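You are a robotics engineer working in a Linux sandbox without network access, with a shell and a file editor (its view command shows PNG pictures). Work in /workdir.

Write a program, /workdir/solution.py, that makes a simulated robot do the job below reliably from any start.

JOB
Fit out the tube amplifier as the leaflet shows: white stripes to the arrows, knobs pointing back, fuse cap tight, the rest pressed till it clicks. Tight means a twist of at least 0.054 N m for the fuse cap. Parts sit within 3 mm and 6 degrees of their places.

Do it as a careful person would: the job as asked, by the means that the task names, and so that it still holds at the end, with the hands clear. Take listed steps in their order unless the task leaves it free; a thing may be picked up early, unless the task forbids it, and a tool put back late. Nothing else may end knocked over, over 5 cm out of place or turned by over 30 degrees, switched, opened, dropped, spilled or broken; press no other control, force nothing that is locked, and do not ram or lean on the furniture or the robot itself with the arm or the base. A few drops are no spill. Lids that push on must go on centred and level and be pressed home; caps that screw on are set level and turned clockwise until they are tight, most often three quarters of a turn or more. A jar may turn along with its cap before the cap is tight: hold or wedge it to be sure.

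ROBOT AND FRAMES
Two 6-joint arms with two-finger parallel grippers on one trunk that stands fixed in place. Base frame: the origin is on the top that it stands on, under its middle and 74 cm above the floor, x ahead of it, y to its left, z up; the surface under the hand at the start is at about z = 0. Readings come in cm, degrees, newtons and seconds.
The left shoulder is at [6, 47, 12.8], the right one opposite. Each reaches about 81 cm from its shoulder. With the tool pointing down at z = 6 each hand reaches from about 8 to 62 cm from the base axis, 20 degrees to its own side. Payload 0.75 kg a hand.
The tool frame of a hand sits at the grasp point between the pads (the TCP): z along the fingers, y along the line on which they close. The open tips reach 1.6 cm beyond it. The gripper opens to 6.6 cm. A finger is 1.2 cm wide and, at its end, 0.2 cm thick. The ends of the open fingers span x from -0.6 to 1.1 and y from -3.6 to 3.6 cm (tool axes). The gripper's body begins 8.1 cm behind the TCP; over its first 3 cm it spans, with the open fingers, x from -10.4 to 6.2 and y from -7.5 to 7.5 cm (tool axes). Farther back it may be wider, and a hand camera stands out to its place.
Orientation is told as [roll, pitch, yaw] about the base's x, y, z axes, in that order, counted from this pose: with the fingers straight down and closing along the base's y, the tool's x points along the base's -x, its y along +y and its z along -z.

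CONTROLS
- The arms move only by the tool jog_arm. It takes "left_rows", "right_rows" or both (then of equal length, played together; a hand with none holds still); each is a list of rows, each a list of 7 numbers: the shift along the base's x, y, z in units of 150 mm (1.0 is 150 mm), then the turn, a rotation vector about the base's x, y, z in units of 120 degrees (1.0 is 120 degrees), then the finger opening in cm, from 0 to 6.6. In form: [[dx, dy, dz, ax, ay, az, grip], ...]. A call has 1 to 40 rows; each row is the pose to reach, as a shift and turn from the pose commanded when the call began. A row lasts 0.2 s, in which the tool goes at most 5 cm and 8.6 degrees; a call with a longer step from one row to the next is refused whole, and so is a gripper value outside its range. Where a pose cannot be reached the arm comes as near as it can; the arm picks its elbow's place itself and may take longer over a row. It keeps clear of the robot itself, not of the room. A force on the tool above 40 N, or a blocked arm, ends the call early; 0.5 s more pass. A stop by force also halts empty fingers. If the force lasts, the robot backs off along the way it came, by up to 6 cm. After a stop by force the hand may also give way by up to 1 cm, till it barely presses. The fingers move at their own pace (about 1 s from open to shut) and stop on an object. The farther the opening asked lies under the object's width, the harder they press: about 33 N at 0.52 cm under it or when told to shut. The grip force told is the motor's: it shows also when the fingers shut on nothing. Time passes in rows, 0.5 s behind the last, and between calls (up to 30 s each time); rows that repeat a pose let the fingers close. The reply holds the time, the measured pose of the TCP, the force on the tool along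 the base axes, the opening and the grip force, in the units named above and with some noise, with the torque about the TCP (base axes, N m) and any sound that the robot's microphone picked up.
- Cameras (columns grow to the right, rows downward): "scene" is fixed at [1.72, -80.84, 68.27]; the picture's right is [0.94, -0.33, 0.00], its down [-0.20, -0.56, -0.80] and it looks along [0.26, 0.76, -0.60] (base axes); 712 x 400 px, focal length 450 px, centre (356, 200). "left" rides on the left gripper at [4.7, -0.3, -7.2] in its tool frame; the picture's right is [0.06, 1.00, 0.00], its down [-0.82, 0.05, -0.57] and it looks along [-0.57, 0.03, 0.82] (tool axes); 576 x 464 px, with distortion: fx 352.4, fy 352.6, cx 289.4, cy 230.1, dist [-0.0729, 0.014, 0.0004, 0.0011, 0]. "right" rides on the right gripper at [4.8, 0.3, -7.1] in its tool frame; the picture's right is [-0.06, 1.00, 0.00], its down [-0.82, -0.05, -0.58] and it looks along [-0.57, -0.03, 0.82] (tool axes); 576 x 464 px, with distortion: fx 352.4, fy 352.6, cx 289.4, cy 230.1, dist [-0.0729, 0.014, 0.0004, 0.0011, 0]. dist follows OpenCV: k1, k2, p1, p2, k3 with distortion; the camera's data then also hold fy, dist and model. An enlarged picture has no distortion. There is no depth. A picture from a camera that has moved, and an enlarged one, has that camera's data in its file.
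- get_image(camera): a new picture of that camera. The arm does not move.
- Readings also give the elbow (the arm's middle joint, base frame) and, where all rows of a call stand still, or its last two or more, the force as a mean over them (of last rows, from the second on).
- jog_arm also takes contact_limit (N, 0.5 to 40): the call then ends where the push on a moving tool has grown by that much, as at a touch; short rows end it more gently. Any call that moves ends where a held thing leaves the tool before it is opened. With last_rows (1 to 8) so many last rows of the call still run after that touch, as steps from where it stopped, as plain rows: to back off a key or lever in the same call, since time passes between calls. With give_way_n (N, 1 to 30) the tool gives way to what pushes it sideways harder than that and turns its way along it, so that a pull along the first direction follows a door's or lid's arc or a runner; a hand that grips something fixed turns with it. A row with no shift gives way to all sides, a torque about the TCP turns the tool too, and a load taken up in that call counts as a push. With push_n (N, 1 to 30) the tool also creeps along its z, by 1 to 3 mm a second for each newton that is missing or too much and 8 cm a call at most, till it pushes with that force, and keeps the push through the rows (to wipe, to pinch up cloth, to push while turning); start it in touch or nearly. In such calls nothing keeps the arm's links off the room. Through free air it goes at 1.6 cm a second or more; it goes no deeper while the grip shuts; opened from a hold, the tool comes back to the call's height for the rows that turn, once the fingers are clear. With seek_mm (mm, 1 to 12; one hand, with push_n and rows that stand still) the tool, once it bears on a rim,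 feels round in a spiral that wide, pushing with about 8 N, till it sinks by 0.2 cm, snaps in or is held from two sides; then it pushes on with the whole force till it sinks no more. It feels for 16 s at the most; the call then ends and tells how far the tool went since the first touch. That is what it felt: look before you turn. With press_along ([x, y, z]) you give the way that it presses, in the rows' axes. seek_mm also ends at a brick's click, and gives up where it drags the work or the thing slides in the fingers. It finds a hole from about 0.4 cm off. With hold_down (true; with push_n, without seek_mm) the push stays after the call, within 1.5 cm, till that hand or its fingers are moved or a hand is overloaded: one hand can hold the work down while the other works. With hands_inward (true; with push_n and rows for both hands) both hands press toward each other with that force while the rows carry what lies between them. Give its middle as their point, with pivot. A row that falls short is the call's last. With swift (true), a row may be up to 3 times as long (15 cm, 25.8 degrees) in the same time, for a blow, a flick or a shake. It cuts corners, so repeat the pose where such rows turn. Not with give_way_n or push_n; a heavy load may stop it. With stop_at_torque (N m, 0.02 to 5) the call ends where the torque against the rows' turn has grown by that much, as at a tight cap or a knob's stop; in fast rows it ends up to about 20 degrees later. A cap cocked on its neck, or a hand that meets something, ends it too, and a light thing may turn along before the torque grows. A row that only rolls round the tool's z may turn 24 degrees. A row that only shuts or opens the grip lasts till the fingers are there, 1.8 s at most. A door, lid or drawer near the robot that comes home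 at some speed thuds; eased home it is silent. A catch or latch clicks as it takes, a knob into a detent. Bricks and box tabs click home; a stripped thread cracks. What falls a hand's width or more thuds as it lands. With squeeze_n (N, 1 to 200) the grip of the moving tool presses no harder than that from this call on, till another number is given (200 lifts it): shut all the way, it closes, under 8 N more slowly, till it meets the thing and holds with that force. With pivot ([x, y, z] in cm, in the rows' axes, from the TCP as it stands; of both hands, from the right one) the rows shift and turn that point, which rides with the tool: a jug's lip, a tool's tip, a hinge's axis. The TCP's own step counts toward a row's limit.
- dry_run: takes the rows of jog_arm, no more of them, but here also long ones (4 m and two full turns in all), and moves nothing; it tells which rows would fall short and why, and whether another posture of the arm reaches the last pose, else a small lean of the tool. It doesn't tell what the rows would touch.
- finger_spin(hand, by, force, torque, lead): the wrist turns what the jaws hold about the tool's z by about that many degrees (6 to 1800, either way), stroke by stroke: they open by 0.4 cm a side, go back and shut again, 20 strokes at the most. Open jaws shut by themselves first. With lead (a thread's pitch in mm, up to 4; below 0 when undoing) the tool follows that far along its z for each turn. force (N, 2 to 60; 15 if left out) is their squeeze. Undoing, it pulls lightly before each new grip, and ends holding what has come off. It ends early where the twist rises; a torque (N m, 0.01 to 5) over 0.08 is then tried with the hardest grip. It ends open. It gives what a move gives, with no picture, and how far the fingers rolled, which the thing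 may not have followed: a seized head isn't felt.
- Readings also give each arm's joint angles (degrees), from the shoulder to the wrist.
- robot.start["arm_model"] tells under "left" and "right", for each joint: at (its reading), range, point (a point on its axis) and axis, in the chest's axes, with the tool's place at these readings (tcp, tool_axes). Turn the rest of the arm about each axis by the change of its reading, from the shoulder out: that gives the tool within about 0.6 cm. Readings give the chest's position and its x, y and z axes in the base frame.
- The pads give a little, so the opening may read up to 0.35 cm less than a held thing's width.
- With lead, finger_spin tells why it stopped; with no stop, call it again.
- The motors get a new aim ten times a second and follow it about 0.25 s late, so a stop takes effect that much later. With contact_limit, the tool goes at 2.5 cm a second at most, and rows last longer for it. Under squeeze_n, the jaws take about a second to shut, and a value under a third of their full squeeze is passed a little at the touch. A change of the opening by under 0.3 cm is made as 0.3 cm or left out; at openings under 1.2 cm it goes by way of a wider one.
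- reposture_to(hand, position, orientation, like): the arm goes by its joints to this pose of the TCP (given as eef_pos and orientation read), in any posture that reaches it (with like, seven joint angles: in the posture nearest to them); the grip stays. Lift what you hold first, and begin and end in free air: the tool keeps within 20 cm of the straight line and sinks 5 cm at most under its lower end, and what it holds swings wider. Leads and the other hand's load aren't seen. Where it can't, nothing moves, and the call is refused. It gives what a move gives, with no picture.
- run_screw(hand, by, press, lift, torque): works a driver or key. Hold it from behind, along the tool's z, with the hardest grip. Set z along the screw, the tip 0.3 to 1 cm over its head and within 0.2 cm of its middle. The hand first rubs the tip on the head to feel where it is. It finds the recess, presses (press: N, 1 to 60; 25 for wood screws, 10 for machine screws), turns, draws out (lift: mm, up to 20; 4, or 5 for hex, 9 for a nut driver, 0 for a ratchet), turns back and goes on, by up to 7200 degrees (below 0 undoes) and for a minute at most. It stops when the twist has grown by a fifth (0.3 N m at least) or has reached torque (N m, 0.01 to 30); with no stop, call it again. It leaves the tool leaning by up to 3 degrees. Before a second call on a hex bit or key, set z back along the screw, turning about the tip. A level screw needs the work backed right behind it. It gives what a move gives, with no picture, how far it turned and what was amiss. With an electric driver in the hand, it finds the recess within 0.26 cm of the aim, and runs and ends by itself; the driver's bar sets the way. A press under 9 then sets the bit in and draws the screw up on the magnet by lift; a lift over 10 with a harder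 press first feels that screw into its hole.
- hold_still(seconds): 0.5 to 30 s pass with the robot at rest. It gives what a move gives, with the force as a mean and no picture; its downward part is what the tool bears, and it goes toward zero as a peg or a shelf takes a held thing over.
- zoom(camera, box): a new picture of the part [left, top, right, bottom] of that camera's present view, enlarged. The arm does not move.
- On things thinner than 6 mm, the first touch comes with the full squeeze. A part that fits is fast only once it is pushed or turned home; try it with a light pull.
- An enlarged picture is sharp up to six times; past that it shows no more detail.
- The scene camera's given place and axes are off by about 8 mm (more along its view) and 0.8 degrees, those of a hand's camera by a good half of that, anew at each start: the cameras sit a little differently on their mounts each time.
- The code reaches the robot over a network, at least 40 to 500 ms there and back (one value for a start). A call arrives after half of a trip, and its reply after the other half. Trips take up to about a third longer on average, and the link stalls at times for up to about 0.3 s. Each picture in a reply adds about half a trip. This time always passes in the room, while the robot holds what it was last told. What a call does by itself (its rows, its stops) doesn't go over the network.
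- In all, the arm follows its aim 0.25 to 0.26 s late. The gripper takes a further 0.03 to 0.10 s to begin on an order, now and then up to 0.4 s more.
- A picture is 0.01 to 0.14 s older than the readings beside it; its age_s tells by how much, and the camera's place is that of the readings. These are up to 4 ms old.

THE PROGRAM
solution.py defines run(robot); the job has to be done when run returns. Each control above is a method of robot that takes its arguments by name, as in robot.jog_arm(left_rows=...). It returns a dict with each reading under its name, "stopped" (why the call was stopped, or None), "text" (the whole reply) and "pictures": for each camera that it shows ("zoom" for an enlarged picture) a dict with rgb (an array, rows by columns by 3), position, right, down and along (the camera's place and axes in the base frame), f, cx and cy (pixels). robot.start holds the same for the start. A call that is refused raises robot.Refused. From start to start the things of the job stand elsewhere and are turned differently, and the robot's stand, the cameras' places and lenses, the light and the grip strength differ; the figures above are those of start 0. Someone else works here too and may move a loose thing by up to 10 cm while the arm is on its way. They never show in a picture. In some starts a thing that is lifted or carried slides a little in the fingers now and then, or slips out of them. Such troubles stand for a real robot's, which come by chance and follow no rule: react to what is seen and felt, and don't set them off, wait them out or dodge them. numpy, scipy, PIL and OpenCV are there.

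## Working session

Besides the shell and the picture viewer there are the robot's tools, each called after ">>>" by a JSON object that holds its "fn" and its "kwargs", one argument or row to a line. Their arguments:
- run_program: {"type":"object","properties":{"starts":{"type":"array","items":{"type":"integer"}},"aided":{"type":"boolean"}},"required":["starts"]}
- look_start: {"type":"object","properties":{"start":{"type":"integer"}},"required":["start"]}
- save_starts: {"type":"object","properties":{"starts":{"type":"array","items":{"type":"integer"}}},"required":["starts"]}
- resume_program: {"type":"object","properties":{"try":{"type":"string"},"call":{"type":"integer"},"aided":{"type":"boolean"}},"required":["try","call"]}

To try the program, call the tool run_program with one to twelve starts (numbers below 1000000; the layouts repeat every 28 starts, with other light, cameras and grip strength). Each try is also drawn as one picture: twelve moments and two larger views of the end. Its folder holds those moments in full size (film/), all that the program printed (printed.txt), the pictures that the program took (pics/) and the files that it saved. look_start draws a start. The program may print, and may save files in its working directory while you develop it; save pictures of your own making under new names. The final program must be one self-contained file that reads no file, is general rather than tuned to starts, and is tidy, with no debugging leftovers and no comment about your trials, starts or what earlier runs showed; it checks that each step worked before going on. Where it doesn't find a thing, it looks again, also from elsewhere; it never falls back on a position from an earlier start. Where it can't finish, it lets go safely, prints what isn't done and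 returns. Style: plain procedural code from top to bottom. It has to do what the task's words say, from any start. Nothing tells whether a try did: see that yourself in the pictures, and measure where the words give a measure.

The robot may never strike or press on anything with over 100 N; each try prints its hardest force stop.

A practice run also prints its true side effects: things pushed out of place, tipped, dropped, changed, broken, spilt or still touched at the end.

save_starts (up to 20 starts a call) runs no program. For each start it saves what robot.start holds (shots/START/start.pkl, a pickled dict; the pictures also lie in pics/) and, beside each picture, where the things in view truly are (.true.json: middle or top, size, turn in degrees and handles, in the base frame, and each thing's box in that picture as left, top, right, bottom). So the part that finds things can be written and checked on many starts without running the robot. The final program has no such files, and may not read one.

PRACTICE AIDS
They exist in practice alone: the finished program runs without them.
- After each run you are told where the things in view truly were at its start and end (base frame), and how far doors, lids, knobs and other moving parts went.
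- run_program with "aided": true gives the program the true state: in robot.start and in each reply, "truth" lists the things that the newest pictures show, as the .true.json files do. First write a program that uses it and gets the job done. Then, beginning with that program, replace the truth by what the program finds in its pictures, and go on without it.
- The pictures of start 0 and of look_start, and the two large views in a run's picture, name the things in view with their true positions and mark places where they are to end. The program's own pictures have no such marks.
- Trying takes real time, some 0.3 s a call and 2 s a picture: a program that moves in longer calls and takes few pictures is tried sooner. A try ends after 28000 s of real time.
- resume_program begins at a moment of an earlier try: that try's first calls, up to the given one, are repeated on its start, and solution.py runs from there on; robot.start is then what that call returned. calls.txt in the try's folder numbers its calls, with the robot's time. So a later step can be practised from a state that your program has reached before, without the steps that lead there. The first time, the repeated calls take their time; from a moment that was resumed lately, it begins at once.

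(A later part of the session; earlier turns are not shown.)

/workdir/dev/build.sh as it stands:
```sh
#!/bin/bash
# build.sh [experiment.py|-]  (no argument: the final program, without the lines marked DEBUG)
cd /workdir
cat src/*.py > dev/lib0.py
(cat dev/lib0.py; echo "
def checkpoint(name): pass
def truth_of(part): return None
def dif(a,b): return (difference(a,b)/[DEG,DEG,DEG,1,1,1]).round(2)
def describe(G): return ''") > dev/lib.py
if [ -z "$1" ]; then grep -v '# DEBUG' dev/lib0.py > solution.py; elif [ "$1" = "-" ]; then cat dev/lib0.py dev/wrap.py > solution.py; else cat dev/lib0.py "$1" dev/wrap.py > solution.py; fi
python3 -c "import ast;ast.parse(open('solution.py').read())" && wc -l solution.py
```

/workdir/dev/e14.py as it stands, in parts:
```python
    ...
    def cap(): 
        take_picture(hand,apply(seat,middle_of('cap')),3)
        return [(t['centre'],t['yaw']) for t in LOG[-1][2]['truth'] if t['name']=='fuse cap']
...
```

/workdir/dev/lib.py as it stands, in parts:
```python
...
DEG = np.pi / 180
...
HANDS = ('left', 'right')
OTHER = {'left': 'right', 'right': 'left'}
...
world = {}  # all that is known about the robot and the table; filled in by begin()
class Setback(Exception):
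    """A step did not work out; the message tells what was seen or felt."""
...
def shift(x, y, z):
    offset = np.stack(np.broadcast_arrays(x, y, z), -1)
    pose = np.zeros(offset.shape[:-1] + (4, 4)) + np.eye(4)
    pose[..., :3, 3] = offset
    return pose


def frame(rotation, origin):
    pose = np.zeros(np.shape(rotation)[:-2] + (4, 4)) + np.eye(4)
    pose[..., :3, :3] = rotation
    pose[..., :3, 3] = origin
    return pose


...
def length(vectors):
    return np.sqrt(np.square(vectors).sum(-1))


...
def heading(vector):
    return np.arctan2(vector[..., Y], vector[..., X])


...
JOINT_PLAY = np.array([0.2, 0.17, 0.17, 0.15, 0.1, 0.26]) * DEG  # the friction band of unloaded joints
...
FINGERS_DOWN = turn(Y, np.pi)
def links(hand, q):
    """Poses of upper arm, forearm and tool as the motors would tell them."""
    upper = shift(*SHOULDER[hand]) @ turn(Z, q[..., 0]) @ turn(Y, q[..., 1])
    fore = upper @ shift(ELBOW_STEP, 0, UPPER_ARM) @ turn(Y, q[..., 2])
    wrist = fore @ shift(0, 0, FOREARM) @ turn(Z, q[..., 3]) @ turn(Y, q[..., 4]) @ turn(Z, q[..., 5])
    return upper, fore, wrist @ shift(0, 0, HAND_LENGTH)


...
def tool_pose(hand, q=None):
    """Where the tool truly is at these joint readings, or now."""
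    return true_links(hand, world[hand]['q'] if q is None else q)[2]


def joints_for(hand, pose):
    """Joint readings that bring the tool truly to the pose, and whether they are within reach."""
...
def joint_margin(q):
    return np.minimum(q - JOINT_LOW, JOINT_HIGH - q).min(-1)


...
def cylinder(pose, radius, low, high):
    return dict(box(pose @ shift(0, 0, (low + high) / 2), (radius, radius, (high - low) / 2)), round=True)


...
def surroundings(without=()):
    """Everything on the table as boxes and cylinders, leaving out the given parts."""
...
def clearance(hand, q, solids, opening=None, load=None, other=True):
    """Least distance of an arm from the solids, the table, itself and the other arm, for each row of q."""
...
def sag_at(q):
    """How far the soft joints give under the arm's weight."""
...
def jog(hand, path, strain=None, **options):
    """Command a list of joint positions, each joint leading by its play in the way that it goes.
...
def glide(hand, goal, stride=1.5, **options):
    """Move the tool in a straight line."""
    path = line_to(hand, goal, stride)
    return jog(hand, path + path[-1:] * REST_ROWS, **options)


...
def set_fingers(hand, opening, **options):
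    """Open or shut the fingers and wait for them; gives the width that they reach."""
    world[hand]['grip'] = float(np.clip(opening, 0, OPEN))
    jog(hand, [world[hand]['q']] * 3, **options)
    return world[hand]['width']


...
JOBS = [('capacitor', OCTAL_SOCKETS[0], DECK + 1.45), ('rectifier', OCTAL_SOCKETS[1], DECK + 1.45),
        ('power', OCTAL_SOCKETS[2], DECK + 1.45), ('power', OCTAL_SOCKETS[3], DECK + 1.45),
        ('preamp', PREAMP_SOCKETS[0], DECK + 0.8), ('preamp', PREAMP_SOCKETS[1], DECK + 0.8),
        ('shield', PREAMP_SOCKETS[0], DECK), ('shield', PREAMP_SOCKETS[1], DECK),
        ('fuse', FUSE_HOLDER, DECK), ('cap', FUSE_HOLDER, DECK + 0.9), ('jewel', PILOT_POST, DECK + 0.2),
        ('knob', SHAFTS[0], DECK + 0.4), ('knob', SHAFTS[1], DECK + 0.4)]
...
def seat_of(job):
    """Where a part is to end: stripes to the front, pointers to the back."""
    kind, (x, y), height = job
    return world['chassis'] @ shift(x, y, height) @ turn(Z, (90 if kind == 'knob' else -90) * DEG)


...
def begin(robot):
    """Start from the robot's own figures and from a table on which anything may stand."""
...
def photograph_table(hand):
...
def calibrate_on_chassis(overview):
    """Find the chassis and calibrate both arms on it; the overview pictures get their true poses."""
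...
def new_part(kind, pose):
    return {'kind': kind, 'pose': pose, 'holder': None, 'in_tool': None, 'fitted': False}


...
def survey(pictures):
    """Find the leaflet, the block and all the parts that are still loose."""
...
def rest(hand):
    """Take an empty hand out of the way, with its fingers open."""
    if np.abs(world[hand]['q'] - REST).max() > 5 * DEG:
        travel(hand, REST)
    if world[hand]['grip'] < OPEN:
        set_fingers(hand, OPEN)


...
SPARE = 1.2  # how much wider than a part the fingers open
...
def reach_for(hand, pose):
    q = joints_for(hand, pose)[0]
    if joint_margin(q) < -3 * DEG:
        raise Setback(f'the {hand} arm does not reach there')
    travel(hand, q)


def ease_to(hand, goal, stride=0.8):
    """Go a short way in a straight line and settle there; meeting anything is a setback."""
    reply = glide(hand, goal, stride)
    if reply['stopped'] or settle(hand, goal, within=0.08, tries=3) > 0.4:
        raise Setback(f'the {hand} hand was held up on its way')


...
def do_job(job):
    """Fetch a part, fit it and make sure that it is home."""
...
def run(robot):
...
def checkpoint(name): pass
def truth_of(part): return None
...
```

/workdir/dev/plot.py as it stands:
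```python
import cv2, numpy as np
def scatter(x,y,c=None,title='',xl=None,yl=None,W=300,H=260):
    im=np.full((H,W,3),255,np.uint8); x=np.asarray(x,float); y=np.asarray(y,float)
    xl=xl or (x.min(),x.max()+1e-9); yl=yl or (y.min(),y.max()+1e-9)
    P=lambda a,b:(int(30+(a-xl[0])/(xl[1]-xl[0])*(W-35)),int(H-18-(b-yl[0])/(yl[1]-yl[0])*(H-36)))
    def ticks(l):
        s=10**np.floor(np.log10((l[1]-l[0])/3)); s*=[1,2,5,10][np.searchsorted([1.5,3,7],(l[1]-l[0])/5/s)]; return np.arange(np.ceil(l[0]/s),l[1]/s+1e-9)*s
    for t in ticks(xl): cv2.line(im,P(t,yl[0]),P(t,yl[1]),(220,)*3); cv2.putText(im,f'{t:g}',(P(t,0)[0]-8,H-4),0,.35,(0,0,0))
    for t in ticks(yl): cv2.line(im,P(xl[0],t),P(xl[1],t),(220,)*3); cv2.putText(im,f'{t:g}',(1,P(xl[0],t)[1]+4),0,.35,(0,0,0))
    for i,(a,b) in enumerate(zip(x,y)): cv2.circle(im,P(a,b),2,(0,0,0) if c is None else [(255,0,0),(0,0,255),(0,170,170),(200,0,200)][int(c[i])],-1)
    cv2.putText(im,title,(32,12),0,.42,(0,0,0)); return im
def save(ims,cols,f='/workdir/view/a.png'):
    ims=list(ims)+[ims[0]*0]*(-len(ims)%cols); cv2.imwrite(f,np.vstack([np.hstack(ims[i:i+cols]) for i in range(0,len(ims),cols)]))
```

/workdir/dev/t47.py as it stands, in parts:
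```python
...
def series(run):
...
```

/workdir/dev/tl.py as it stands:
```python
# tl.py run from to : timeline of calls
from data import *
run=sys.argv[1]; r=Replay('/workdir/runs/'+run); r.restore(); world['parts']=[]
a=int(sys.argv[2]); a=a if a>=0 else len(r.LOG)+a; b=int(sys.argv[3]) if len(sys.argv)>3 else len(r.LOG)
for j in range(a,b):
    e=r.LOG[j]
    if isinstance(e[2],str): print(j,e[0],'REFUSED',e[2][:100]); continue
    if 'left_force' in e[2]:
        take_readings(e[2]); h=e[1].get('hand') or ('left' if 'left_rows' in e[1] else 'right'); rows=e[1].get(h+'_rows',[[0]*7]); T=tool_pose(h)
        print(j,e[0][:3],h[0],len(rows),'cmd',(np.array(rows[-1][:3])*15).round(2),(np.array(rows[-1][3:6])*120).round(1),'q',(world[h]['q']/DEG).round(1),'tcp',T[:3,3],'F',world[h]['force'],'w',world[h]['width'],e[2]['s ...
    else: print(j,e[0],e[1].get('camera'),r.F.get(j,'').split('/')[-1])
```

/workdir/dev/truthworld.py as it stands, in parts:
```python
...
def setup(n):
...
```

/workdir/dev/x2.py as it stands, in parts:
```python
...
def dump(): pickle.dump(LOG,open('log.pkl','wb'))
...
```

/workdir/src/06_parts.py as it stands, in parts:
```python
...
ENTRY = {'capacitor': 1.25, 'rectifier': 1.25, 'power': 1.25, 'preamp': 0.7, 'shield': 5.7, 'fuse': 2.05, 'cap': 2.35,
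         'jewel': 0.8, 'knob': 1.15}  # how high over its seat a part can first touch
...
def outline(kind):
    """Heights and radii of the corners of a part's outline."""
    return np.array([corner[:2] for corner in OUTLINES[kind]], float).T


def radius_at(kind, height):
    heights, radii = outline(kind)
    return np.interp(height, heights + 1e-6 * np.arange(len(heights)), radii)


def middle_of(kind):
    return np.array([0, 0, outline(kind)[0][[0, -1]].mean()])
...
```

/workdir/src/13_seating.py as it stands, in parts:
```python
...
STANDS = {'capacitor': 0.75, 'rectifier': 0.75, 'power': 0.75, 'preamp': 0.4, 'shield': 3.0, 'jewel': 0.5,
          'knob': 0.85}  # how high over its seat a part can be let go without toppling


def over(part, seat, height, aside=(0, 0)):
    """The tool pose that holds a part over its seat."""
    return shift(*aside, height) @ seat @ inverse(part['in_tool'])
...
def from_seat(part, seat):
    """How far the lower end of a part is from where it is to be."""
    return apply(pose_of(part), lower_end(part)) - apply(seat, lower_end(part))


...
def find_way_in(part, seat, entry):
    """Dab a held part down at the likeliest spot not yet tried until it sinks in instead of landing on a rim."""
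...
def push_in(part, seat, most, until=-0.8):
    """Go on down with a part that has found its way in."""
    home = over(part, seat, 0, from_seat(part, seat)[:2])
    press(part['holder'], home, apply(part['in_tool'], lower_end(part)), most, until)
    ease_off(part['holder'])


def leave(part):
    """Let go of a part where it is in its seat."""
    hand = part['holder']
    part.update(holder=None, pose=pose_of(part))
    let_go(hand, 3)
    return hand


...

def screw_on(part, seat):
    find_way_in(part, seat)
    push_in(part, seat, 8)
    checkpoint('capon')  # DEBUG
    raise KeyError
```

```bash
cd /workdir && cat > dev/t49.py <<'E'
from truthworld import *
for n in range(28):
    setup(n)
    for job in JOBS[:9]:
        L=[p for p in world['parts'] if p['kind']==job[0] and not p['fitted']]
        p=L[0] if L else new_part(job[0],None)
        if not L: world['parts'].append(p)
        p.update(fitted=True,pose=seat_of(job))
    s=''
    for h in HANDS:
        for H in (3.0,3.4):
            q,ok=joints_for(h,seat_of(JOBS[9])@shift(0,0,H)@FINGERS_DOWN)
            Q=np.c_[np.tile(q[:5],(65,1)),np.arange(-160,161,5)*DEG]
            if joint_margin(Q[32])<2*DEG: s+=f' | {h} unreachable {joint_margin(Q[32])/DEG:.0f}'; break
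            c=clearance(h,Q,surroundings([p for p in world['parts'] if p['kind']=='fuse']),3.4,other=False)
            runs=[len(x)*5-5 for x in ''.join('1' if v>.3 else ' ' for v in c).split()]
            s+=f' | {h} H{H} {runs}'
    print(n,seat_of(JOBS[9])[:2,3].round(),round(heading(world['chassis'][:3,0])/DEG),s)
print(c.round(1))
E
OMP_NUM_THREADS=1 python3 dev/t49.py
```

```text
0 [ 19. -19.] -90  | left unreachable -10 | right H3.0 [5, 0, 20, 20] | right H3.4 [5, 5, 85]
1 [ 16. -19.] -90  | left unreachable -10 | right H3.0 [5, 5, 25, 25] | right H3.4 [5, 5, 90]
2 [ 25. -19.] -89  | left unreachable -10 | right H3.0 [5, 5, 25, 20] | right H3.4 [5, 5, 85]
3 [22. -6.] -179  | left H3.0 [5, 25, 25] | left H3.4 [5, 90] | right H3.0 [15, 0, 5, 20] | right H3.4 [15, 5, 5, 30]
4 [ 28. -13.] -90  | left unreachable -10 | right H3.0 [5, 5, 25, 25] | right H3.4 [5, 5, 90]
5 [ 21. -19.] -90  | left unreachable -10 | right H3.0 [5, 5, 25, 25] | right H3.4 [5, 5, 90]
6 [21. -9.] -90  | left unreachable -1 | right H3.0 [0, 0, 20, 20] | right H3.4 [5, 5, 85]
7 [ 26. -19.] -90  | left unreachable -10 | right H3.0 [5, 0, 20, 20] | right H3.4 [5, 5, 85]
8 [16. -9.] -90  | left H3.0 [20, 20, 5, 0] | left H3.4 [85, 5, 5] | right H3.0 [5, 5, 25, 25] | right H3.4 [5, 5, 90]
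9 [11. -9.] -90  | left H3.0 [20, 20, 5, 0] | left H3.4 [85, 5, 5] | right H3.0 [0, 5, 20, 20] | right H3.4 [5, 5, 85]
10 [ 26. -19.] -90  | left unreachable -10 | right H3.0 [5, 0, 20, 20] | right H3.4 [5, 5, 85]
11 [30.  7.] 91  | left H3.0 [5, 0, 20, 5] | left H3.4 [5, 5, 70] | right unreachable -10
12 [ 23. -18.] -89  | left unreachable -10 | right H3.0 [0, 0, 20, 20] | right H3.4 [5, 5, 85]
13 [ 11. -19.] -93  | left unreachable -10 | right H3.0 [0, 0, 20, 20] | right H3.4 [5, 5, 85]
14 [ 14. -21.] -88  | left unreachable -10 | right H3.0 [5, 5, 25, 20] | right H3.4 [5, 5, 85]
15 [ 18. -17.] -94  | left unreachable -10 | right H3.0 [5, 5, 25, 25] | right H3.4 [5, 5, 90]
16 [ 21. -14.] -90  | left unreachable -10 | right H3.0 [5, 5, 25, 25] | right H3.4 [5, 5, 90]
17 [ 27. -22.] -97  | left unreachable -10 | right H3.0 [5, 5, 25, 25] | right H3.4 [5, 5, 90]
18 [ 20. -17.] -89  | left unreachable -10 | right H3.0 [0, 5, 20, 20] | right H3.4 [5, 5, 85]
19 [40. 21.] 89  | left H3.0 [0, 0, 0, 20] | left H3.4 [0, 5, 5, 45] | right unreachable -10
20 [24.  9.] 100  | left H3.0 [5, 5, 25, 20] | left H3.4 [5, 5, 85] | right unreachable -10
21 [ 32. -19.] -92  | left unreachable -10 | right H3.0 [0, 0, 20, 20] | right H3.4 [5, 5, 85]
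22 [25.  6.] 178  | left H3.0 [5, 25, 25] | left H3.4 [5, 90] | right H3.0 [20, 0, 5, 20] | right H3.4 [20, 5, 5, 25]
23 [24. -8.] -91  | left unreachable -4 | right H3.0 [5, 5, 25, 25] | right H3.4 [5, 5, 90]
24 [26. -9.] -90  | left unreachable -10 | right H3.0 [5, 5, 25, 25] | right H3.4 [5, 5, 90]
25 [23.  2.] -91  | left H3.0 [25, 25, 5, 0] | left H3.4 [90, 5, 0] | right H3.0 [5, 5, 25, 25] | right H3.4 [5, 5, 90]
26 [ 13. -20.] -92  | left unreachable -10 | right H3.0 [0, 5, 20, 20] | right H3.4 [5, 5, 85]
27 [ 11. -14.] -94  | left unreachable -10 | right H3.0 [5, 5, 25, 20] | right H3.4 [5, 5, 85]
[-0.2 -0.2 -0.1 -0.1 -0.1 -0.   0.1  0.2  0.4  0.5  0.1 -0.3 -0.5 -0.6 -0.7 -0.7 -0.7 -0.7 -0.7 -0.6 -0.4 -0.1  0.3  0.5  0.3  0.1 -0.  -0.1 -0.1 -0.1 -0.1 -0.2 -0.2 -0.2 -0.2 -0.2 -0.2
 -0.2 -0.1  0.   0.   0.1  0.2  0.4  0.6  0.9  1.   0.8  0.7  0.7  0.6  0.6  0.6  0.6  0.7  0.7  0.7  0.9  1.   0.7  0.5  0.3  0.1  0.   0. ]
```

```bash
cd /workdir && python3 - <<'E'
def sub(f,a,b):
    s=open('src/'+f).read(); assert s.count(a)==1,(f,a,s.count(a)); open('src/'+f,'w').write(s.replace(a,b))
sub('06_parts.py','''    heights, radii = outline(kind)
    return [cylinder(pose, radii.max(), heights[0], heights[-1])]
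''','''    heights, radii = outline(kind)
    if kind == 'rectifier':
        return [cylinder(pose, radii.max(), heights[0], 7.8), cylinder(pose, radius_at(kind, 7.8), 7.8, heights[-1])]
    return [cylinder(pose, radii.max(), heights[0], heights[-1])]
''')
s=open('src/13_seating.py').read()
s=s[:s.index('def screw_on')]+'''def free_stroke(hand, part, seat):
    """Joint positions, 8 degrees of the wrist apart, for the longest turn that a hand can give the cap."""
    q = joints_for(hand, seat @ shift(0, 0, CAP_GRIP) @ FINGERS_DOWN @ world[hand]['fingers'])[0]
    q = np.c_[np.tile(q[:5], (41, 1)), np.arange(-160, 161, 8) * DEG]
    free = (joint_margin(q) > 2 * DEG) & (clearance(hand, q, surroundings([part]), CAP_WIDTH + SPARE, other=False) > 0.3)
    runs = np.split(np.arange(len(q)), np.flatnonzero(np.diff(free)) + 1)
    return q[max((run[free[run]] for run in runs), key=len)[:17]]


def twist(hand, steps, limit, sink):
    """Grip the cap and turn it clockwise step by step till the twist passes a limit; gives the twists felt."""
    if abs(set_fingers(hand, 0, squeeze_n=15) - CAP_WIDTH) > 0.5:
        raise Setback('the cap is not between the fingers')
    start, twists = joints_for(hand, shift(0, 0, -sink) @ tool_pose(hand))[0], []
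    for step in range(steps):
        rolls = np.outer(step + np.array([0.5, 1, 1, 1]), (0, 0, 0, 0, 0, 16 * DEG))
        reply = jog(hand, list(start + rolls))
        twists.append(-np.dot(reply[hand + '_ft_torque'], tool_pose(hand)[:3, Z]))
        if twists[-1] > limit or length(world[hand]['force']) > 22 or reply['cut_short']:
            break
    print('  twist', np.round(twists, 2), world[hand]['force'], end=' ')  # DEBUG
    set_fingers(hand, CAP_WIDTH + SPARE, squeeze_n=200)
    return twists


def tighten(part, seat):
    """Turn the cap down, stroke by stroke, until two strokes running meet a twist well over that of free turning."""
    hand, stroke = max(((hand, free_stroke(hand, part, seat)) for hand in HANDS), key=lambda choice: len(choice[1]))
    if len(stroke) < 3:
        raise Setback('there is no room to turn the cap')
    start, rise = tool_pose(hand, stroke[0]), np.clip(from_seat(part, seat)[Z], 0, THREAD_START)
    rest(OTHER[hand])
    set_fingers(hand, CAP_WIDTH + SPARE)
    reach_for(hand, shift(0, 0, 3) @ start)
    free, stiff, turned = [], 0, 0
    while stiff < 2 and turned < 7:
        ease_to(hand, shift(0, 0, max(rise - THREAD_PITCH * turned, 0)) @ start)
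        limit = np.median(free or [0.1]) + TIGHT_TWIST
        twists = twist(hand, (len(stroke) - 1) // 2, limit, 0.15 if turned < 0.5 else 0)
        print(truth_of(dict(part, pose=seat)))  # DEBUG
        stiff = (stiff + 1 if len(twists) < 3 else 1) if twists[-1] > limit else 0
        free += twists[:-1]
        turned += len(twists) * 16 / 360
    glide(hand, shift(0, 0, 3) @ tool_pose(hand))
    if stiff < 2:
        raise Setback('the cap does not get tight')


def screw_on(part, seat):
    """Set the cap over the fuse and on the holder's neck, and screw it down."""
    for entry in (ENTRY['cap'], NECK_TOP):
        find_way_in(part, seat, entry)
    push_in(part, seat, 5, THREAD_START - 0.1)
    if from_seat(part, seat)[Z] > THREAD_START + 0.3:
        raise Setback('the cap sticks on the neck')
    leave(part)
    checkpoint('capon')  # DEBUG
    tighten(part, seat)


'''
s=s.replace('''toppling
''','''toppling
NECK_TOP, THREAD_START, THREAD_PITCH = 1.15, 0.45, 0.14  # of the fuse holder, over the cap's seat
CAP_WIDTH, CAP_GRIP = 2.26, 3.4  # the TCP is this high over the cap's foot while it is turned
TIGHT_TWIST = 0.11  # N m beyond free turning: twice what the job asks, for the readings' noise
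''',1)
open('src/13_seating.py','w').write(s)
E
sed -i "s/for H in (3.0,3.4)/for H in (3.4,)/" dev/t49.py; dev/build.sh -; OMP_NUM_THREADS=1 python3 dev/t49.py | sed -n '1p;4p;12p;20p'
cat > dev/e13.py <<'E'
def experiment(robot):
    begin(robot)
    overview = photograph_table('left') + photograph_table('right')
    calibrate_on_chassis(overview); survey(overview)
    for n in (1,8,9,10,11,12):
        print('==',n); world['tried']=[]; checkpoint(f'job{n}'); do_job(JOBS[n])
E
dev/build.sh dev/e13.py
```

```text
2243 solution.py
0 [ 19. -19.] -90  | left unreachable -10 | right H3.4 [15, 15, 95]
3 [22. -6.] -179  | left H3.4 [10, 95] | right H3.4 [20, 15, 15, 35]
11 [30.  7.] 91  | left H3.4 [15, 15, 75] | right unreachable -10
19 [40. 21.] 89  | left H3.4 [5, 15, 15, 50] | right unreachable -10
2249 solution.py
```

>>> {"fn": "run_program", "kwargs": {
  "starts": [5,11,22],
  "aided": true
}}

```text
start 5: the program ran to its end; ended at 1094 s after 458 calls; force stops 0; side effects: amp fuse cap is still touched; picture: runs/037_start5/film.png
truly, at the start (base frame, cm): amplifier chassis middle [27.5, -8.0, 5.9], turned -90.0 degrees; filter capacitor middle [13.5, 12.8, 1.8], turned 69.0 degrees; brown-based rectifier tube middle [43.4, 12.2, 2.1], turned -38.0 degrees; black-based power tube middle [42.6, -2.1, 1.6], turned -125.0 degrees; black-based power tube middle [44.6, 6.2, 1.6], turned 84.0 degrees; small preamp tube middle [15.4, 29.0, 1.0], turned -74.0 degrees; small preamp tube middle [25.0, 33.1, 1.0], turned -78.0 degrees; tube shield middle [24.6, -50.9, 1.4], turned 174.0 degrees; tube shield middle [45.5, -36.5, 1.4], turned -128.0 degrees; fuse cap middle [13.4, -32.7, 1.4], turned 161.0 degrees; pilot lamp jewel middle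 [10.8, -14.8, 0.9], turned -94.0 degrees; pointer knob middle [38.5, -31.7, 1.0], turned -27.0 degrees; pointer knob middle [21.1, -28.0, 1.0], turned 29.0 degrees; drilled tube block middle [30.0, 19.1, 1.0], turned -83.0 degrees; amplifier leaflet middle [59.9, -2.8, 13.3], turned -92.0 degrees
truly, at the end (base frame, cm): amplifier chassis middle [27.5, -8.0, 5.9], turned -90.0 degrees; glass fuse middle [20.7, -19.2, 6.8], turned 150.0 degrees; filter capacitor middle [13.5, 12.8, 1.8], turned 69.0 degrees; brown-based rectifier tube middle [27.3, -20.8, 11.3], turned -89.0 degrees; black-based power tube middle [42.6, -2.1, 1.6], turned -125.0 degrees; black-based power tube middle [44.6, 6.2, 1.6], turned 84.0 degrees; small preamp tube middle [15.4, 29.0, 1.0], turned -74.0 degrees; small preamp tube middle [25.0, 33.1, 1.0], turned -78.0 degrees; tube shield middle [24.6, -50.9, 1.4], turned 174.0 degrees; tube shield middle [45.5, -36.5, 1.4], turned -128.0 degrees; fuse cap middle [20.7, -19.2, 7.7], turned -126.0 degrees; pilot lamp jewel middle [10.8, -14.8, 0.9], turned -94.0 degrees; pointer knob middle [38.5, -31.7, 1.0], turned -27.0 degrees; pointer knob middle [21.1, -28.0, 1.0], turned 29.0 degrees; drilled tube block middle [30.0, 19.1, 1.0], turned -83.0 degrees; amplifier leaflet middle [59.9, -2.8, 13.3], turned -92.0 degrees
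.06] [0.11 0.06 0.03] t0 y110
   0.80:-2 0.45:1(0.17) 0.10:0 0.03:2(0.26) 0.03:4(0.26) 0.01:7 0.00:11 
  rest fit 0.81 [0.08 0.08 0.07] t0 y110
  pick right h2.0/t0/a75 1.2 0.7
  relook 0.8 [-0.03  0.01 -0.04]
  hover right 0.4 [ 61.  -6. 116.   2.  69. 108.]
  held 0.79 None [-0.21 -0.04 -0.06 -0.02  0.01  0.1 ] [0.07 0.12 0.02] t0 y-9
checkpoint hover9 call 375
   2.62:1(0.15) 2.37:1(0.25) 1.92:1 
     dab [-0. -0.] [-0.   -0.1   1.92]
   1.43:-0(0.14) 1.19:2(0.10) 1.16:8 0.72:1 
     dab [-0. -0.] [0.01 0.01 0.72]
   0.72:1 0.43:8 
checkpoint capon call 392
  twist [0.04 0.03 0.04 0.04 0.03 0.07] [-2.  -2.2 14.2] [0.1  0.1  0.35] t0 y-103
  twist [0.04 0.02 0.07 0.05 0.06 0.04] [-3.  -9.1 14.5] [0.1  0.1  0.35] t0 y164
  twist [0.04 0.06 0.05 0.04 0.03 0.01] [-2.  -8.7 -0.3] [0.1  0.1  0.25] t0 y69
  twist [0.05 0.03 0.05 0.07 0.03 0.02] [ 1.1 -0.5 -3.3] [0.1  0.1  0.25] t0 y-25
  twist [ 0.01  0.06  0.06  0.05  0.12 -0.  ] [ -5.3 -11.    6.6] [0.1  0.1  0.15] t0 y-158
REFUSED jog_arm row 1 steps farther than a row can; nothing moved
Traceback (most recent call last):
  File "solution.py", line 2211, in run
    try: _main(Proxy(robot))
         ~~~~~^^^^^^^^^^^^^^
  File "solution.py", line 2180, in experiment
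    print('==',n); world['tried']=[]; checkpoint(f'job{n}'); do_job(JOBS[n])
                                                             ~~~~~~^^^^^^^^^
  File "solution.py", line 2138, in do_job
    {'fuse': drop_in, 'cap': screw_on}.get(job[0], press_home)(part, seat)
    ~~~~~~~~~~~~~~~~~~~~~~~~~~~~~~~~~~~~~~~~~~~~~~~~~~~~~~~~~~^^^^^^^^^^^^
  File "solution.py", line 2107, in screw_on
    tighten(part, seat)
    ~~~~~~~^^^^^^^^^^^^
  File "solution.py", line 2088, in tighten
    twists = twist(hand, (len(stroke) - 1) // 2, limit, 0.15 if turned < 0.5 else 0)
  File "solution.py", line 2066, in twist
    reply = jog(hand, list(start + rolls))
  File "solution.py", line 372, in jog
    reply = take_readings(world['robot'].jog_arm(**{hand + '_rows': rows.tolist()}, **options))
                          ~~~~~~~~~~~~~~~~~~~~~~^^^^^^^^^^^^^^^^^^^^^^^^^^^^^^^^^^^^^^^^^^^^^^
  File "solution.py", line 2195, in call
    try: r=getattr(s._r,name)(**kw)
           ~~~~~~~~~~~~~~~~~~^^^^^^
Refused: row 1 steps farther than a row can; nothing moved

calls 459 cpu 59

start 11: the program ran to its end; ended at 366 s after 143 calls; force stops 0; side effects: amp rectifier is still touched; picture: runs/037_start11/film.png
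truly, at the start (base frame, cm): amplifier chassis middle [23.2, -4.9, 5.9], turned 91.0 degrees; filter capacitor middle [49.1, 32.4, 1.8], turned 134.0 degrees; brown-based rectifier tube middle [11.3, 32.1, 2.1], turned 116.0 degrees; black-based power tube middle [21.0, 41.0, 1.6], turned 131.0 degrees; black-based power tube middle [16.3, 19.0, 1.6], turned 149.0 degrees; small preamp tube middle [42.0, 15.9, 1.0], turned 27.0 degrees; small preamp tube middle [22.1, 19.5, 4.1], turned -90.0 degrees; tube shield middle [40.9, -12.8, 1.4], turned 163.0 degrees; tube shield middle [32.2, -29.4, 1.4], turned -81.0 degrees; fuse cap middle [26.1, -37.8, 1.4], turned 145.0 degrees; pilot lamp jewel middle [47.8, -27.6, 0.9], turned 167.0 degrees; pointer knob middle [37.6, -3.1, 1.0], turned 153.0 degrees; drilled tube block middle [29.0, 24.5, 1.0], turned -90.0 degrees; amplifier leaflet middle [58.0, -0.9, 13.3], turned -88.0 degrees
truly, at the end (base frame, cm): amplifier chassis middle [23.2, -4.9, 5.9], turned 91.0 degrees; glass fuse middle [21.5, 24.5, 2.0], turned -90.0 degrees; filter capacitor middle [49.1, 32.4, 1.8], turned 134.0 degrees; brown-based rectifier tube middle [23.2, 7.7, 12.5], turned 91.0 degrees; black-based power tube middle [21.0, 41.0, 1.6], turned 131.0 degrees; black-based power tube middle [16.3, 19.0, 1.6], turned 149.0 degrees; small preamp tube middle [42.0, 15.9, 1.0], turned 27.0 degrees; small preamp tube middle [22.1, 19.5, 4.1], turned -90.0 degrees; tube shield middle [40.9, -12.8, 1.4], turned 163.0 degrees; tube shield middle [32.2, -29.4, 1.4], turned -81.0 degrees; fuse cap middle [26.1, -37.8, 1.4], turned 145.0 degrees; pilot lamp jewel middle [47.8, -27.6, 0.9], turned 167.0 degrees; pointer knob middle [37.6,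 -3.1, 1.0], turned 153.0 degrees; pointer knob middle [18.1, -33.6, 1.0], turned -18.0 degrees; drilled tube block middle [29.0, 24.5, 1.0], turned -90.0 degrees; amplifier leaflet middle [58.0, -0.9, 13.3], turned -88.0 degrees
left [ 4.75 -0.29 -7.15] [ 0.03 -0.07 -0.06] [0.16 0.01 0.  ]
right [ 4.76  0.29 -7.16] [-0.11  0.14 -0.04] [0.15 0.01 0.  ]
calibrated on 24 pictures to 0.27 px
== 1
checkpoint job1 call 79
  rest fit 0.69 [-0.08 -0.09  0.05] t84 y116
  pick left h1.2/t120/a240 1.2 4.2
  relook 0.75 [-0.05 -0.12  0.02]
  held 0.76 None [-3.54 -0.18 -3.29 -0.02 -0.17  0.01] [-0.08 -0.03  0.07] t43 y-66
  pass right h9.0/t15/a225 2.9 [30. -9. 15.]
  relook 0.78 [-0.13  0.04 -0.07]
  hover right 0.3 [  76.   39.   40.   -9.   88. -149.]
  held 0.75 4.6 [-0.69  0.8  -0.12  0.05  0.03 -0.03] [-0.02 -0.07 -0.05] t1 y96
checkpoint hover1 call 139
Traceback (most recent call last):
  File "solution.py", line 2211, in run
    try: _main(Proxy(robot))
         ~~~~~^^^^^^^^^^^^^^
  File "solution.py", line 2180, in experiment
    print('==',n); world['tried']=[]; checkpoint(f'job{n}'); do_job(JOBS[n])
                                                             ~~~~~~^^^^^^^^^
  File "solution.py", line 2138, in do_job
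    {'fuse': drop_in, 'cap': screw_on}.get(job[0], press_home)(part, seat)
    ~~~~~~~~~~~~~~~~~~~~~~~~~~~~~~~~~~~~~~~~~~~~~~~~~~~~~~~~~~^^^^^^^^^^^^
  File "solution.py", line 2023, in press_home
    find_way_in(part, seat, ENTRY[kind])
    ~~~~~~~~~~~^^^^^^^^^^^^^^^^^^^^^^^^^
  File "solution.py", line 1968, in find_way_in
    raise Setback(f"the {part['kind']} is held up over its seat")
<run_path>.Setback: the rectifier is held up over its seat

calls 144 cpu 39

start 22: the program ran to its end; ended at 1131 s after 465 calls; force stops 0; side effects: none; picture: runs/037_start22/film.png
truly, at the start (base frame, cm): amplifier chassis middle [35.6, -0.8, 5.9], turned 178.0 degrees; glass fuse middle [26.5, 19.5, 2.0], turned -90.0 degrees; filter capacitor middle [11.7, 15.1, 1.8], turned -31.0 degrees; brown-based rectifier tube middle [49.5, 15.2, 2.1], turned 61.0 degrees; black-based power tube middle [45.7, 33.3, 1.6], turned -63.0 degrees; black-based power tube middle [31.0, 33.8, 1.6], turned -85.0 degrees; small preamp tube middle [47.2, 23.1, 1.0], turned 112.0 degrees; small preamp tube middle [25.7, 39.3, 1.0], turned 87.0 degrees; tube shield middle [29.1, -18.9, 1.4], turned 119.0 degrees; tube shield middle [15.4, -16.3, 1.4], turned -12.0 degrees; fuse cap middle [32.1, -40.5, 1.4], turned 126.0 degrees; pilot lamp jewel middle [50.9, -25.5, 0.9], turned 129.0 degrees; pointer knob middle [36.6, -25.5, 1.0], turned 149.0 degrees; pointer knob middle [34.3, -48.6, 1.0], turned 148.0 degrees; drilled tube block middle [34.0, 19.5, 1.0], turned -90.0 degrees; amplifier leaflet middle [66.9, -7.0, 13.3], turned -91.0 degrees
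truly, at the end (base frame, cm): amplifier chassis middle [35.6, -0.8, 5.9], turned 178.0 degrees; glass fuse middle [24.6, 6.3, 6.8], turned 164.0 degrees; filter capacitor middle [11.7, 15.1, 1.8], turned -31.0 degrees; brown-based rectifier tube middle [22.8, -0.2, 11.3], turned 177.0 degrees; black-based power tube middle [45.7, 33.3, 1.6], turned -63.0 degrees; black-based power tube middle [31.0, 33.8, 1.6], turned -85.0 degrees; small preamp tube middle [47.2, 23.1, 1.0], turned 112.0 degrees; small preamp tube middle [25.7, 39.3, 1.0], turned 87.0 degrees; tube shield middle [29.1, -18.9, 1.4], turned 119.0 degrees; tube shield middle [15.4, -16.3, 1.4], turned -12.0 degrees; fuse cap middle [24.6, 6.3, 7.4], turned -47.0 degrees; pilot lamp jewel middle [54.4, -16.9, 0.9], turned 130.0 degrees; pointer knob middle [36.6, -25.5, 1.0], turned 149.0 degrees; pointer knob middle [34.3, -48.6, 1.0], turned 148.0 degrees; amplifier leaflet middle [66.9, -7.0, 13.3], turned -91.0 degrees; drilled tube block middle [33.9, 19.6, 1.0], turned -90.0 degrees
call 229
  rest fit 0.8 [ 0.22 -0.14  0.05] t0 y126
  pick right h2.0/t0/a15 1.2 1.1
  relook 0.83 [ 0.02  0.04 -0.04]
  hover right 0.9 [  70.   50.   29.    1.  101. -152.]
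  held 0.79 None [ 0.05 -0.39  0.1  -0.04 -0.07 -0.04] [0.18 0.01 0.06] t1 y-31
checkpoint hover9 call 265
   2.62:0 2.43:-1 2.55:-1(0.17) 2.62:0(0.14) 2.35:0 2.04:0 1.73:0(0.12) 
     dab [-0. -0.] [-0.01  0.12  1.73]
   1.42:0 1.12:1 1.09:7 0.44:-1 
     dab [-0. -0.] [-0.11 -0.14  0.44]
   0.44:-1 0.38:4 0.37:4 0.36:14 
checkpoint capon call 284
  twist [0.04 0.06 0.03 0.07 0.07 0.08] [-4.3  6.4 10.4] [ 0.05 -0.19  0.35] t0 y-128
  twist [0.07 0.05 0.04 0.06 0.02 0.05] [-1.3  5.6  7.2] [ 0.05 -0.19  0.35] t0 y134
  twist [0.04 0.06 0.   0.04 0.06 0.02] [-2.  -0.3 -3.1] [ 0.05 -0.19  0.25] t0 y37
  twist [0.05 0.04 0.06 0.06 0.05 0.04] [-2.8  0.5 -1.9] [ 0.05 -0.19  0.25] t0 y-60
  twist [ 0.03  0.05  0.02 -0.02  0.03  0.05] [-4.5  2.9 -0.6] [ 0.05 -0.19  0.25] t0 y-155
  twist [0.03 0.01 0.04 0.05 0.06 0.04] [ 6.2 -7.   0.7] [ 0.05 -0.19  0.15] t0 y110
  twist [0.02 0.11 0.07 0.03 0.05 0.06] [-7.3  5.7  5.2] [ 0.05 -0.19  0.15] t0 y10
  twist [0.09 0.01 0.08 0.01 0.04 0.02] [ 2.5 -2.2 -6.8] [ 0.05 -0.19  0.15] t0 y-3
  twist [0.07 0.04 0.04 0.06 0.11 0.05] [ 1.2 -0.6 -3.9] [ 0.05 -0.19  0.05] t0 y-103
  twist [ 0.05  0.09 -0.02  0.07 -0.01  0.03] [-3.5  2.3 -6.7] [ 0.05 -0.19  0.05] t0 y160
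  twist [0.03 0.07 0.07 0.05 0.03 0.05] [ 0.6 -1.  -7.9] [ 0.05 -0.19  0.05] t0 y66
  twist [0.03 0.06 0.07 0.07 0.06 0.06] [0.8 1.5 0.7] [ 0.05 -0.19 -0.05] t0 y-27
  twist [0.04 0.1  0.26] [-3.   1.1  0.8] [ 0.05 -0.19 -0.05] t0 y-47
  twist [0.18] [-1.4 -0.8  0.4] [ 0.05 -0.19 -0.05] t0 y-47
  stands 0.84 [ 0.36 -0.61 -0.    0.01  0.   -0.05] [ 0.06 -0.19 -0.  ] t0 y-47
== 10
checkpoint job10 call 458
Traceback (most recent call last):
  File "solution.py", line 2211, in run
    try: _main(Proxy(robot))
         ~~~~~^^^^^^^^^^^^^^
  File "solution.py", line 2180, in experiment
    print('==',n); world['tried']=[]; checkpoint(f'job{n}'); do_job(JOBS[n])
                                                             ~~~~~~^^^^^^^^^
  File "solution.py", line 2136, in do_job
    seat = bring_over(part, job)
  File "solution.py", line 1890, in bring_over
    measure_resting(part)
    ~~~~~~~~~~~~~~~^^^^^^
  File "solution.py", line 1504, in measure_resting
    raise Setback(f'the {kind} is no longer where it was seen')
<run_path>.Setback: the jewel is no longer where it was seen

calls 466 cpu 54
```

```bash
cd /workdir && OMP_NUM_THREADS=1 python3 dev/tl.py 037_start11 130 | cut -c1-200; head -40 runs/037_start5/printed.txt | cut -c1-200; head -28 runs/037_start22/printed.txt | cut -c1-200
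```

```text
130 jog r 11 cmd [-3.08  4.58 -5.36] [-12.9  -6.5  40.5] q [  76.    40.6   38.6   -9.1   88.3 -149.4] tcp [23.23  8.12 18.37] F [-0.6 -6.  -2.6] w 3.29  
131 jog l 11 cmd [ 7.85 -3.53  4.93] [  4.5 -15.2 -41.8] q [ -2.  -31.5  98.7  -6.6  90.5  38.7] tcp [30.55 44.24 34.74] F [-1.7  0.1 -1.8] w 6.59  
132 jog l 28 cmd [  2.83 -28.93 -16.36] [ -37.1  -23.3 -118.9] q [-26.1  18.4  92.7 -55.7  91.1 153.3] tcp [33.17 15.04 17.09] F [-2.2  1.3 -0.2] w 6.59  
133 jog l 5 cmd [-0.59 -1.1  -1.04] [-3.5  0.1 -2.5] q [-27.2  20.7  92.7 -58.2  91.2 158.1] tcp [32.71 13.92 16.16] F [-2.1  1.6  1.1] w 6.59  
134 zoom left 166_zoom.png
135 jog l 16 cmd [-8.75  5.19 -0.31] [16.7 31.3 62.3] q [-32.5 -20.3 139.8 -69.5  47.4 103.6] tcp [23.9  18.98 16.16] F [ 2.2 -0.6  0.2] w 6.59  
136 zoom left 168_zoom.png
137 zoom right 169_zoom.png
138 jog l 15 cmd [ 3.41 14.28  4.  ] [24.5 22.8 31.5] q [-13.3 -29.9 126.3 -27.1  73.1  44.4] tcp [27.32 33.47 20.39] F [ 0.4  0.  -2.8] w 6.59  
139 jog l 15 cmd [-4.65 14.1   9.3 ] [18.3  8.5 53.6] q [  0.7 -40.2 109.9   0.1  99.8   0.2] tcp [22.94 47.71 30.46] F [ 0.2 -0.2 -2.5] w 6.59  
140 jog r 6 cmd [-0.07 -0.58 -0.22] [ 1.5 -0.9 -5.2] q [  76.8   38.2   44.2  -10.8   84.1 -143.9] tcp [23.01  8.01 17.86] F [2.  6.3 3.5] w 3.29  
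141 jog r 5 cmd [-0.18 -0.34  0.19] [-0.3  0.5 -0.4] q [  76.8   37.8   45.1  -10.9   84.6 -143.5] tcp [22.93  7.61 17.65] F [2.6 7.3 1.8] w 3.29  
142 jog r 5 cmd [0.05 0.15 0.78] [ 1.  -0.2  0.3] q [  76.8   37.6   44.7  -10.6   84.7 -143.5] tcp [22.83  7.68 18.11] F [ 1.6  6.6 -0.1] w 3.29  
143 jog r 5 cmd [ 0.15 -0.2  -0.46] [-0.7 -0.2  0.1] q [  76.8   37.6   45.3  -10.8   84.8 -143.6] tcp [22.85  7.48 17.81] F [ 0.5 -0.3 -2.2] w 3.29  
left [ 4.77 -0.28 -7.17] [ 0.02  0.08 -0.07] [0.16 0.03 0.  ]
right [ 4.74  0.29 -7.15] [ 0.   -0.15 -0.02] [0.16 0.04 0.  ]
calibrated on 24 pictures to 0.30 px
== 1
checkpoint job1 call 83
  rest fit 0.71 [0.17 0.14 0.01] t84 y-38
  pick left h1.1/t90/a180 1.2 3.3
  relook 0.78 [-0.    0.   -0.06]
  held 0.76 None [ 1.52  0.65  0.6  -0.05  0.04  0.05] [0.14 0.19 0.04] t46 y129
  pass right h9.0/t0/a90 2.8 [23.  8. 15.]
  relook 0.76 [ 0.01 -0.02  0.  ]
  hover right 0.2 [ 50.  -5. 102.   2.  82. 141.]
  held 0.72 None [ 0.02  0.58 -0.84 -0.14  0.07 -0.84] [ 0.07  0.04 -0.09] t1 y-27
  held 0.74 None [-0.31 -0.02 -0.49  0.1   0.02 -0.1 ] [0.08 0.08 0.07] t45 y-5
  hover right 0.2 [  51.   -5.  100.    2.   84. -119.]
  held 0.73 -36.0 [ 0.21 -0.18 -0.2  -0.    0.09  0.03] [0.11 0.07 0.03] t0 y-125
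  hover right 0.2 [  51.   -5.  100.    1.   84. -156.]
  held 0.73 -0.6 [-0.43 -0.4  -0.1   0.04 -0.02  0.  ] [ 0.16  0.09 -0.01] t1 y-89
checkpoint hover1 call 196
   1.54:-0(0.28) 1.26:1 1.25:5(0.13) 1.27:1 1.27:9(0.14) 1.27:8 1.27:13 
     dab [-0. -0.] [0.17 0.23 1.27]
   1.36:-0 1.08:1 0.71:-0(0.14) 
     dab [-0. -0.] [-0.09 -0.12  0.71]
  [217 jog_arm] None heard: snap
   0.71:-0 0.24:1 0.11:8 0.08:9 -0.01:10(0.16) CLICK
  stands 0.73 [ 0.12 -0.06 -0.   -0.05  0.    0.08] [ 0.15  0.11 -0.08] t0 y-89
== 8
checkpoint job8 call 229
  rest fit 0.83 [0.13 0.05 0.08] t0 y-83
  pick right h3.1/t30/a225 1.2 2.0
  relook 0.88 [ 0.04 -0.06 -0.01]
  hover right 1.1 [ 72.  12.  99. -13.  94. -29.]
  held 0.85 None [ 0.35 -0.11  0.4   0.07  0.05  0.27] [ 0.14  0.11 -0.02] t1 y150
checkpoint hover8 call 266
   2.30:-1 1.94:1 1.60:1 
     dab [-0. -0.] [ 0.01 -0.02  1.6 ]
   1.60:1 1.14:2 0.86:1 0.36:-0 0.01:7 
  stands 0.76 [ 0.65 -0.02 -0.   -0.02  0.04 -0.01] [0.12 0.08 0.01] t0 y150
== 9
checkpoint job9 call 291
left [ 4.75 -0.29 -7.16] [-0.08  0.02 -0.06] [ 0.14 -0.03  0.  ]
right [ 4.75  0.29 -7.14] [ 0.14  0.   -0.02] [0.09 0.04 0.  ]
calibrated on 23 pictures to 0.26 px
== 1
checkpoint job1 call 82
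  rest fit 0.75 [ 0.05 -0.1   0.01] t85 y61
  pick left h5.7/t90/a75 1.2 3.6
  relook 0.76 [-0.05 -0.03  0.  ]
  held 0.75 -3.0 [ 0.04  0.19  0.03 -0.09 -0.12 -0.05] [ 0.24 -0.09  0.03] t41 y-104
  pass right h9.0/t15/a345 3.1 [29. 14. 16.]
  relook 0.75 [ 0.01 -0.03 -0.02]
  hover right 0.2 [69. 17. 75.  2. 73. -4.]
  held 0.75 2.5 [-1.52 -0.1  -0.23  0.06 -0.06 -0.06] [ 0.13 -0.23 -0.02] t1 y180
checkpoint hover1 call 152
   1.48:0 1.29:1 1.11:1 0.81:-0 
     dab [-0. -0.] [-0.04  0.02  0.81]
  [165 jog_arm] None heard: snap
   0.81:-0 0.41:0 0.10:-0 0.08:6(0.12) 0.08:4 0.06:7 0.04:14 0.03:14 -0.05:20 CLICK
  stands 0.75 [-0.15 -0.34 -0.    0.05  0.04 -0.02] [ 0.06 -0.2   0.02] t0 y177
== 8
checkpoint job8 call 178
  rest fit 0.83 [ 0.05 -0.17  0.04] t0 y-90
  pick left h3.2/t0/a315 1.2 1.1
  relook 0.84 [ 0.01 -0.01 -0.02]
  hover left 0.8 [-66.  20.  82.   2.  79.  88.]
  held 0.79 None [ 0.65 -0.91  0.43  0.07  0.01  0.11] [ 0.17 -0.15  0.02] t1 y164
checkpoint hover8 call 207
   2.44:-0(0.25) 2.18:1 1.91:1 1.58:1 
```

```bash
cd /workdir && cat > dev/t50.py <<'E'
from t47 import *
from scipy.optimize import least_squares
runs=['037_start5','037_start22','032_start0','032_start2']
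P=[[] for _ in range(6)]; ALL=[]
for r in runs:
    S=series(r)
    for h in HANDS:
        D=[d for d in S if d['h']==h and d['seg']==0]
        q=np.array([d['q'] for d in D]); q0=np.array([d['q0'] for d in D]); C=links(h,np.array([d['qc'] for d in D]))[2]; dq=q-q0
        free=np.array([abs(d['F']).max()<8 and d['q'][4]>20*DEG for d in D]); ok=(abs(dq)>1.5*DEG)&free[:,None]; way=np.sign(dq); sag=sag_at(q)/DEG
        def qc(x): return joints_for(h,frame(C[:,:3,:3]@Rotation.from_rotvec(x[:3]*DEG).as_matrix(),C[:,:3,3]+x[3:6]))[0]
        def res(x): return (((qc(x)-q)/DEG+sag-way*(x[6:12]+.45*abs(sag)))*ok).ravel()
        x=least_squares(res,np.r_[np.zeros(6),JOINT_PLAY/DEG],loss='soft_l1',f_scale=.15).x; Q=qc(x)/DEG+sag; q=q/DEG; q0=q0/DEG
        ALL.append((Q,q,q0,sag,free,np.array([d['n'] for d in D]),np.array([d['j'] for d in D])))
        for k in range(1,len(D)):
            if not(free[k] and free[k-1]) or abs(Q[k]-Q[k-1]).max()>4 or abs(Q[k]-Q[k-1]).max()<.02: continue
            for j in range(6):
                prev=q[k-1,j]-q0[k-1,j]
                if abs(prev)>.3: s=np.sign(prev); P[j].append((s*(Q[k,j]-Q[k-1,j]),s*(q[k,j]-q[k-1,j]),int(abs(sag[k,j])>.9)+2*(D[k]['j']>D[k-1]['j']+2)))
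pickle.dump(ALL,open('dev/lags.pkl','wb'))
plot.save([plot.scatter(*np.array(p).T,title=f'joint {j}',xl=(-2.5,1.5),yl=(-2,1.5),W=560,H=450) for j,p in enumerate(P)],3)
E
rm -f view/a.png; OMP_NUM_THREADS=1 python3 dev/t50.py
```

```text
(no output)
```

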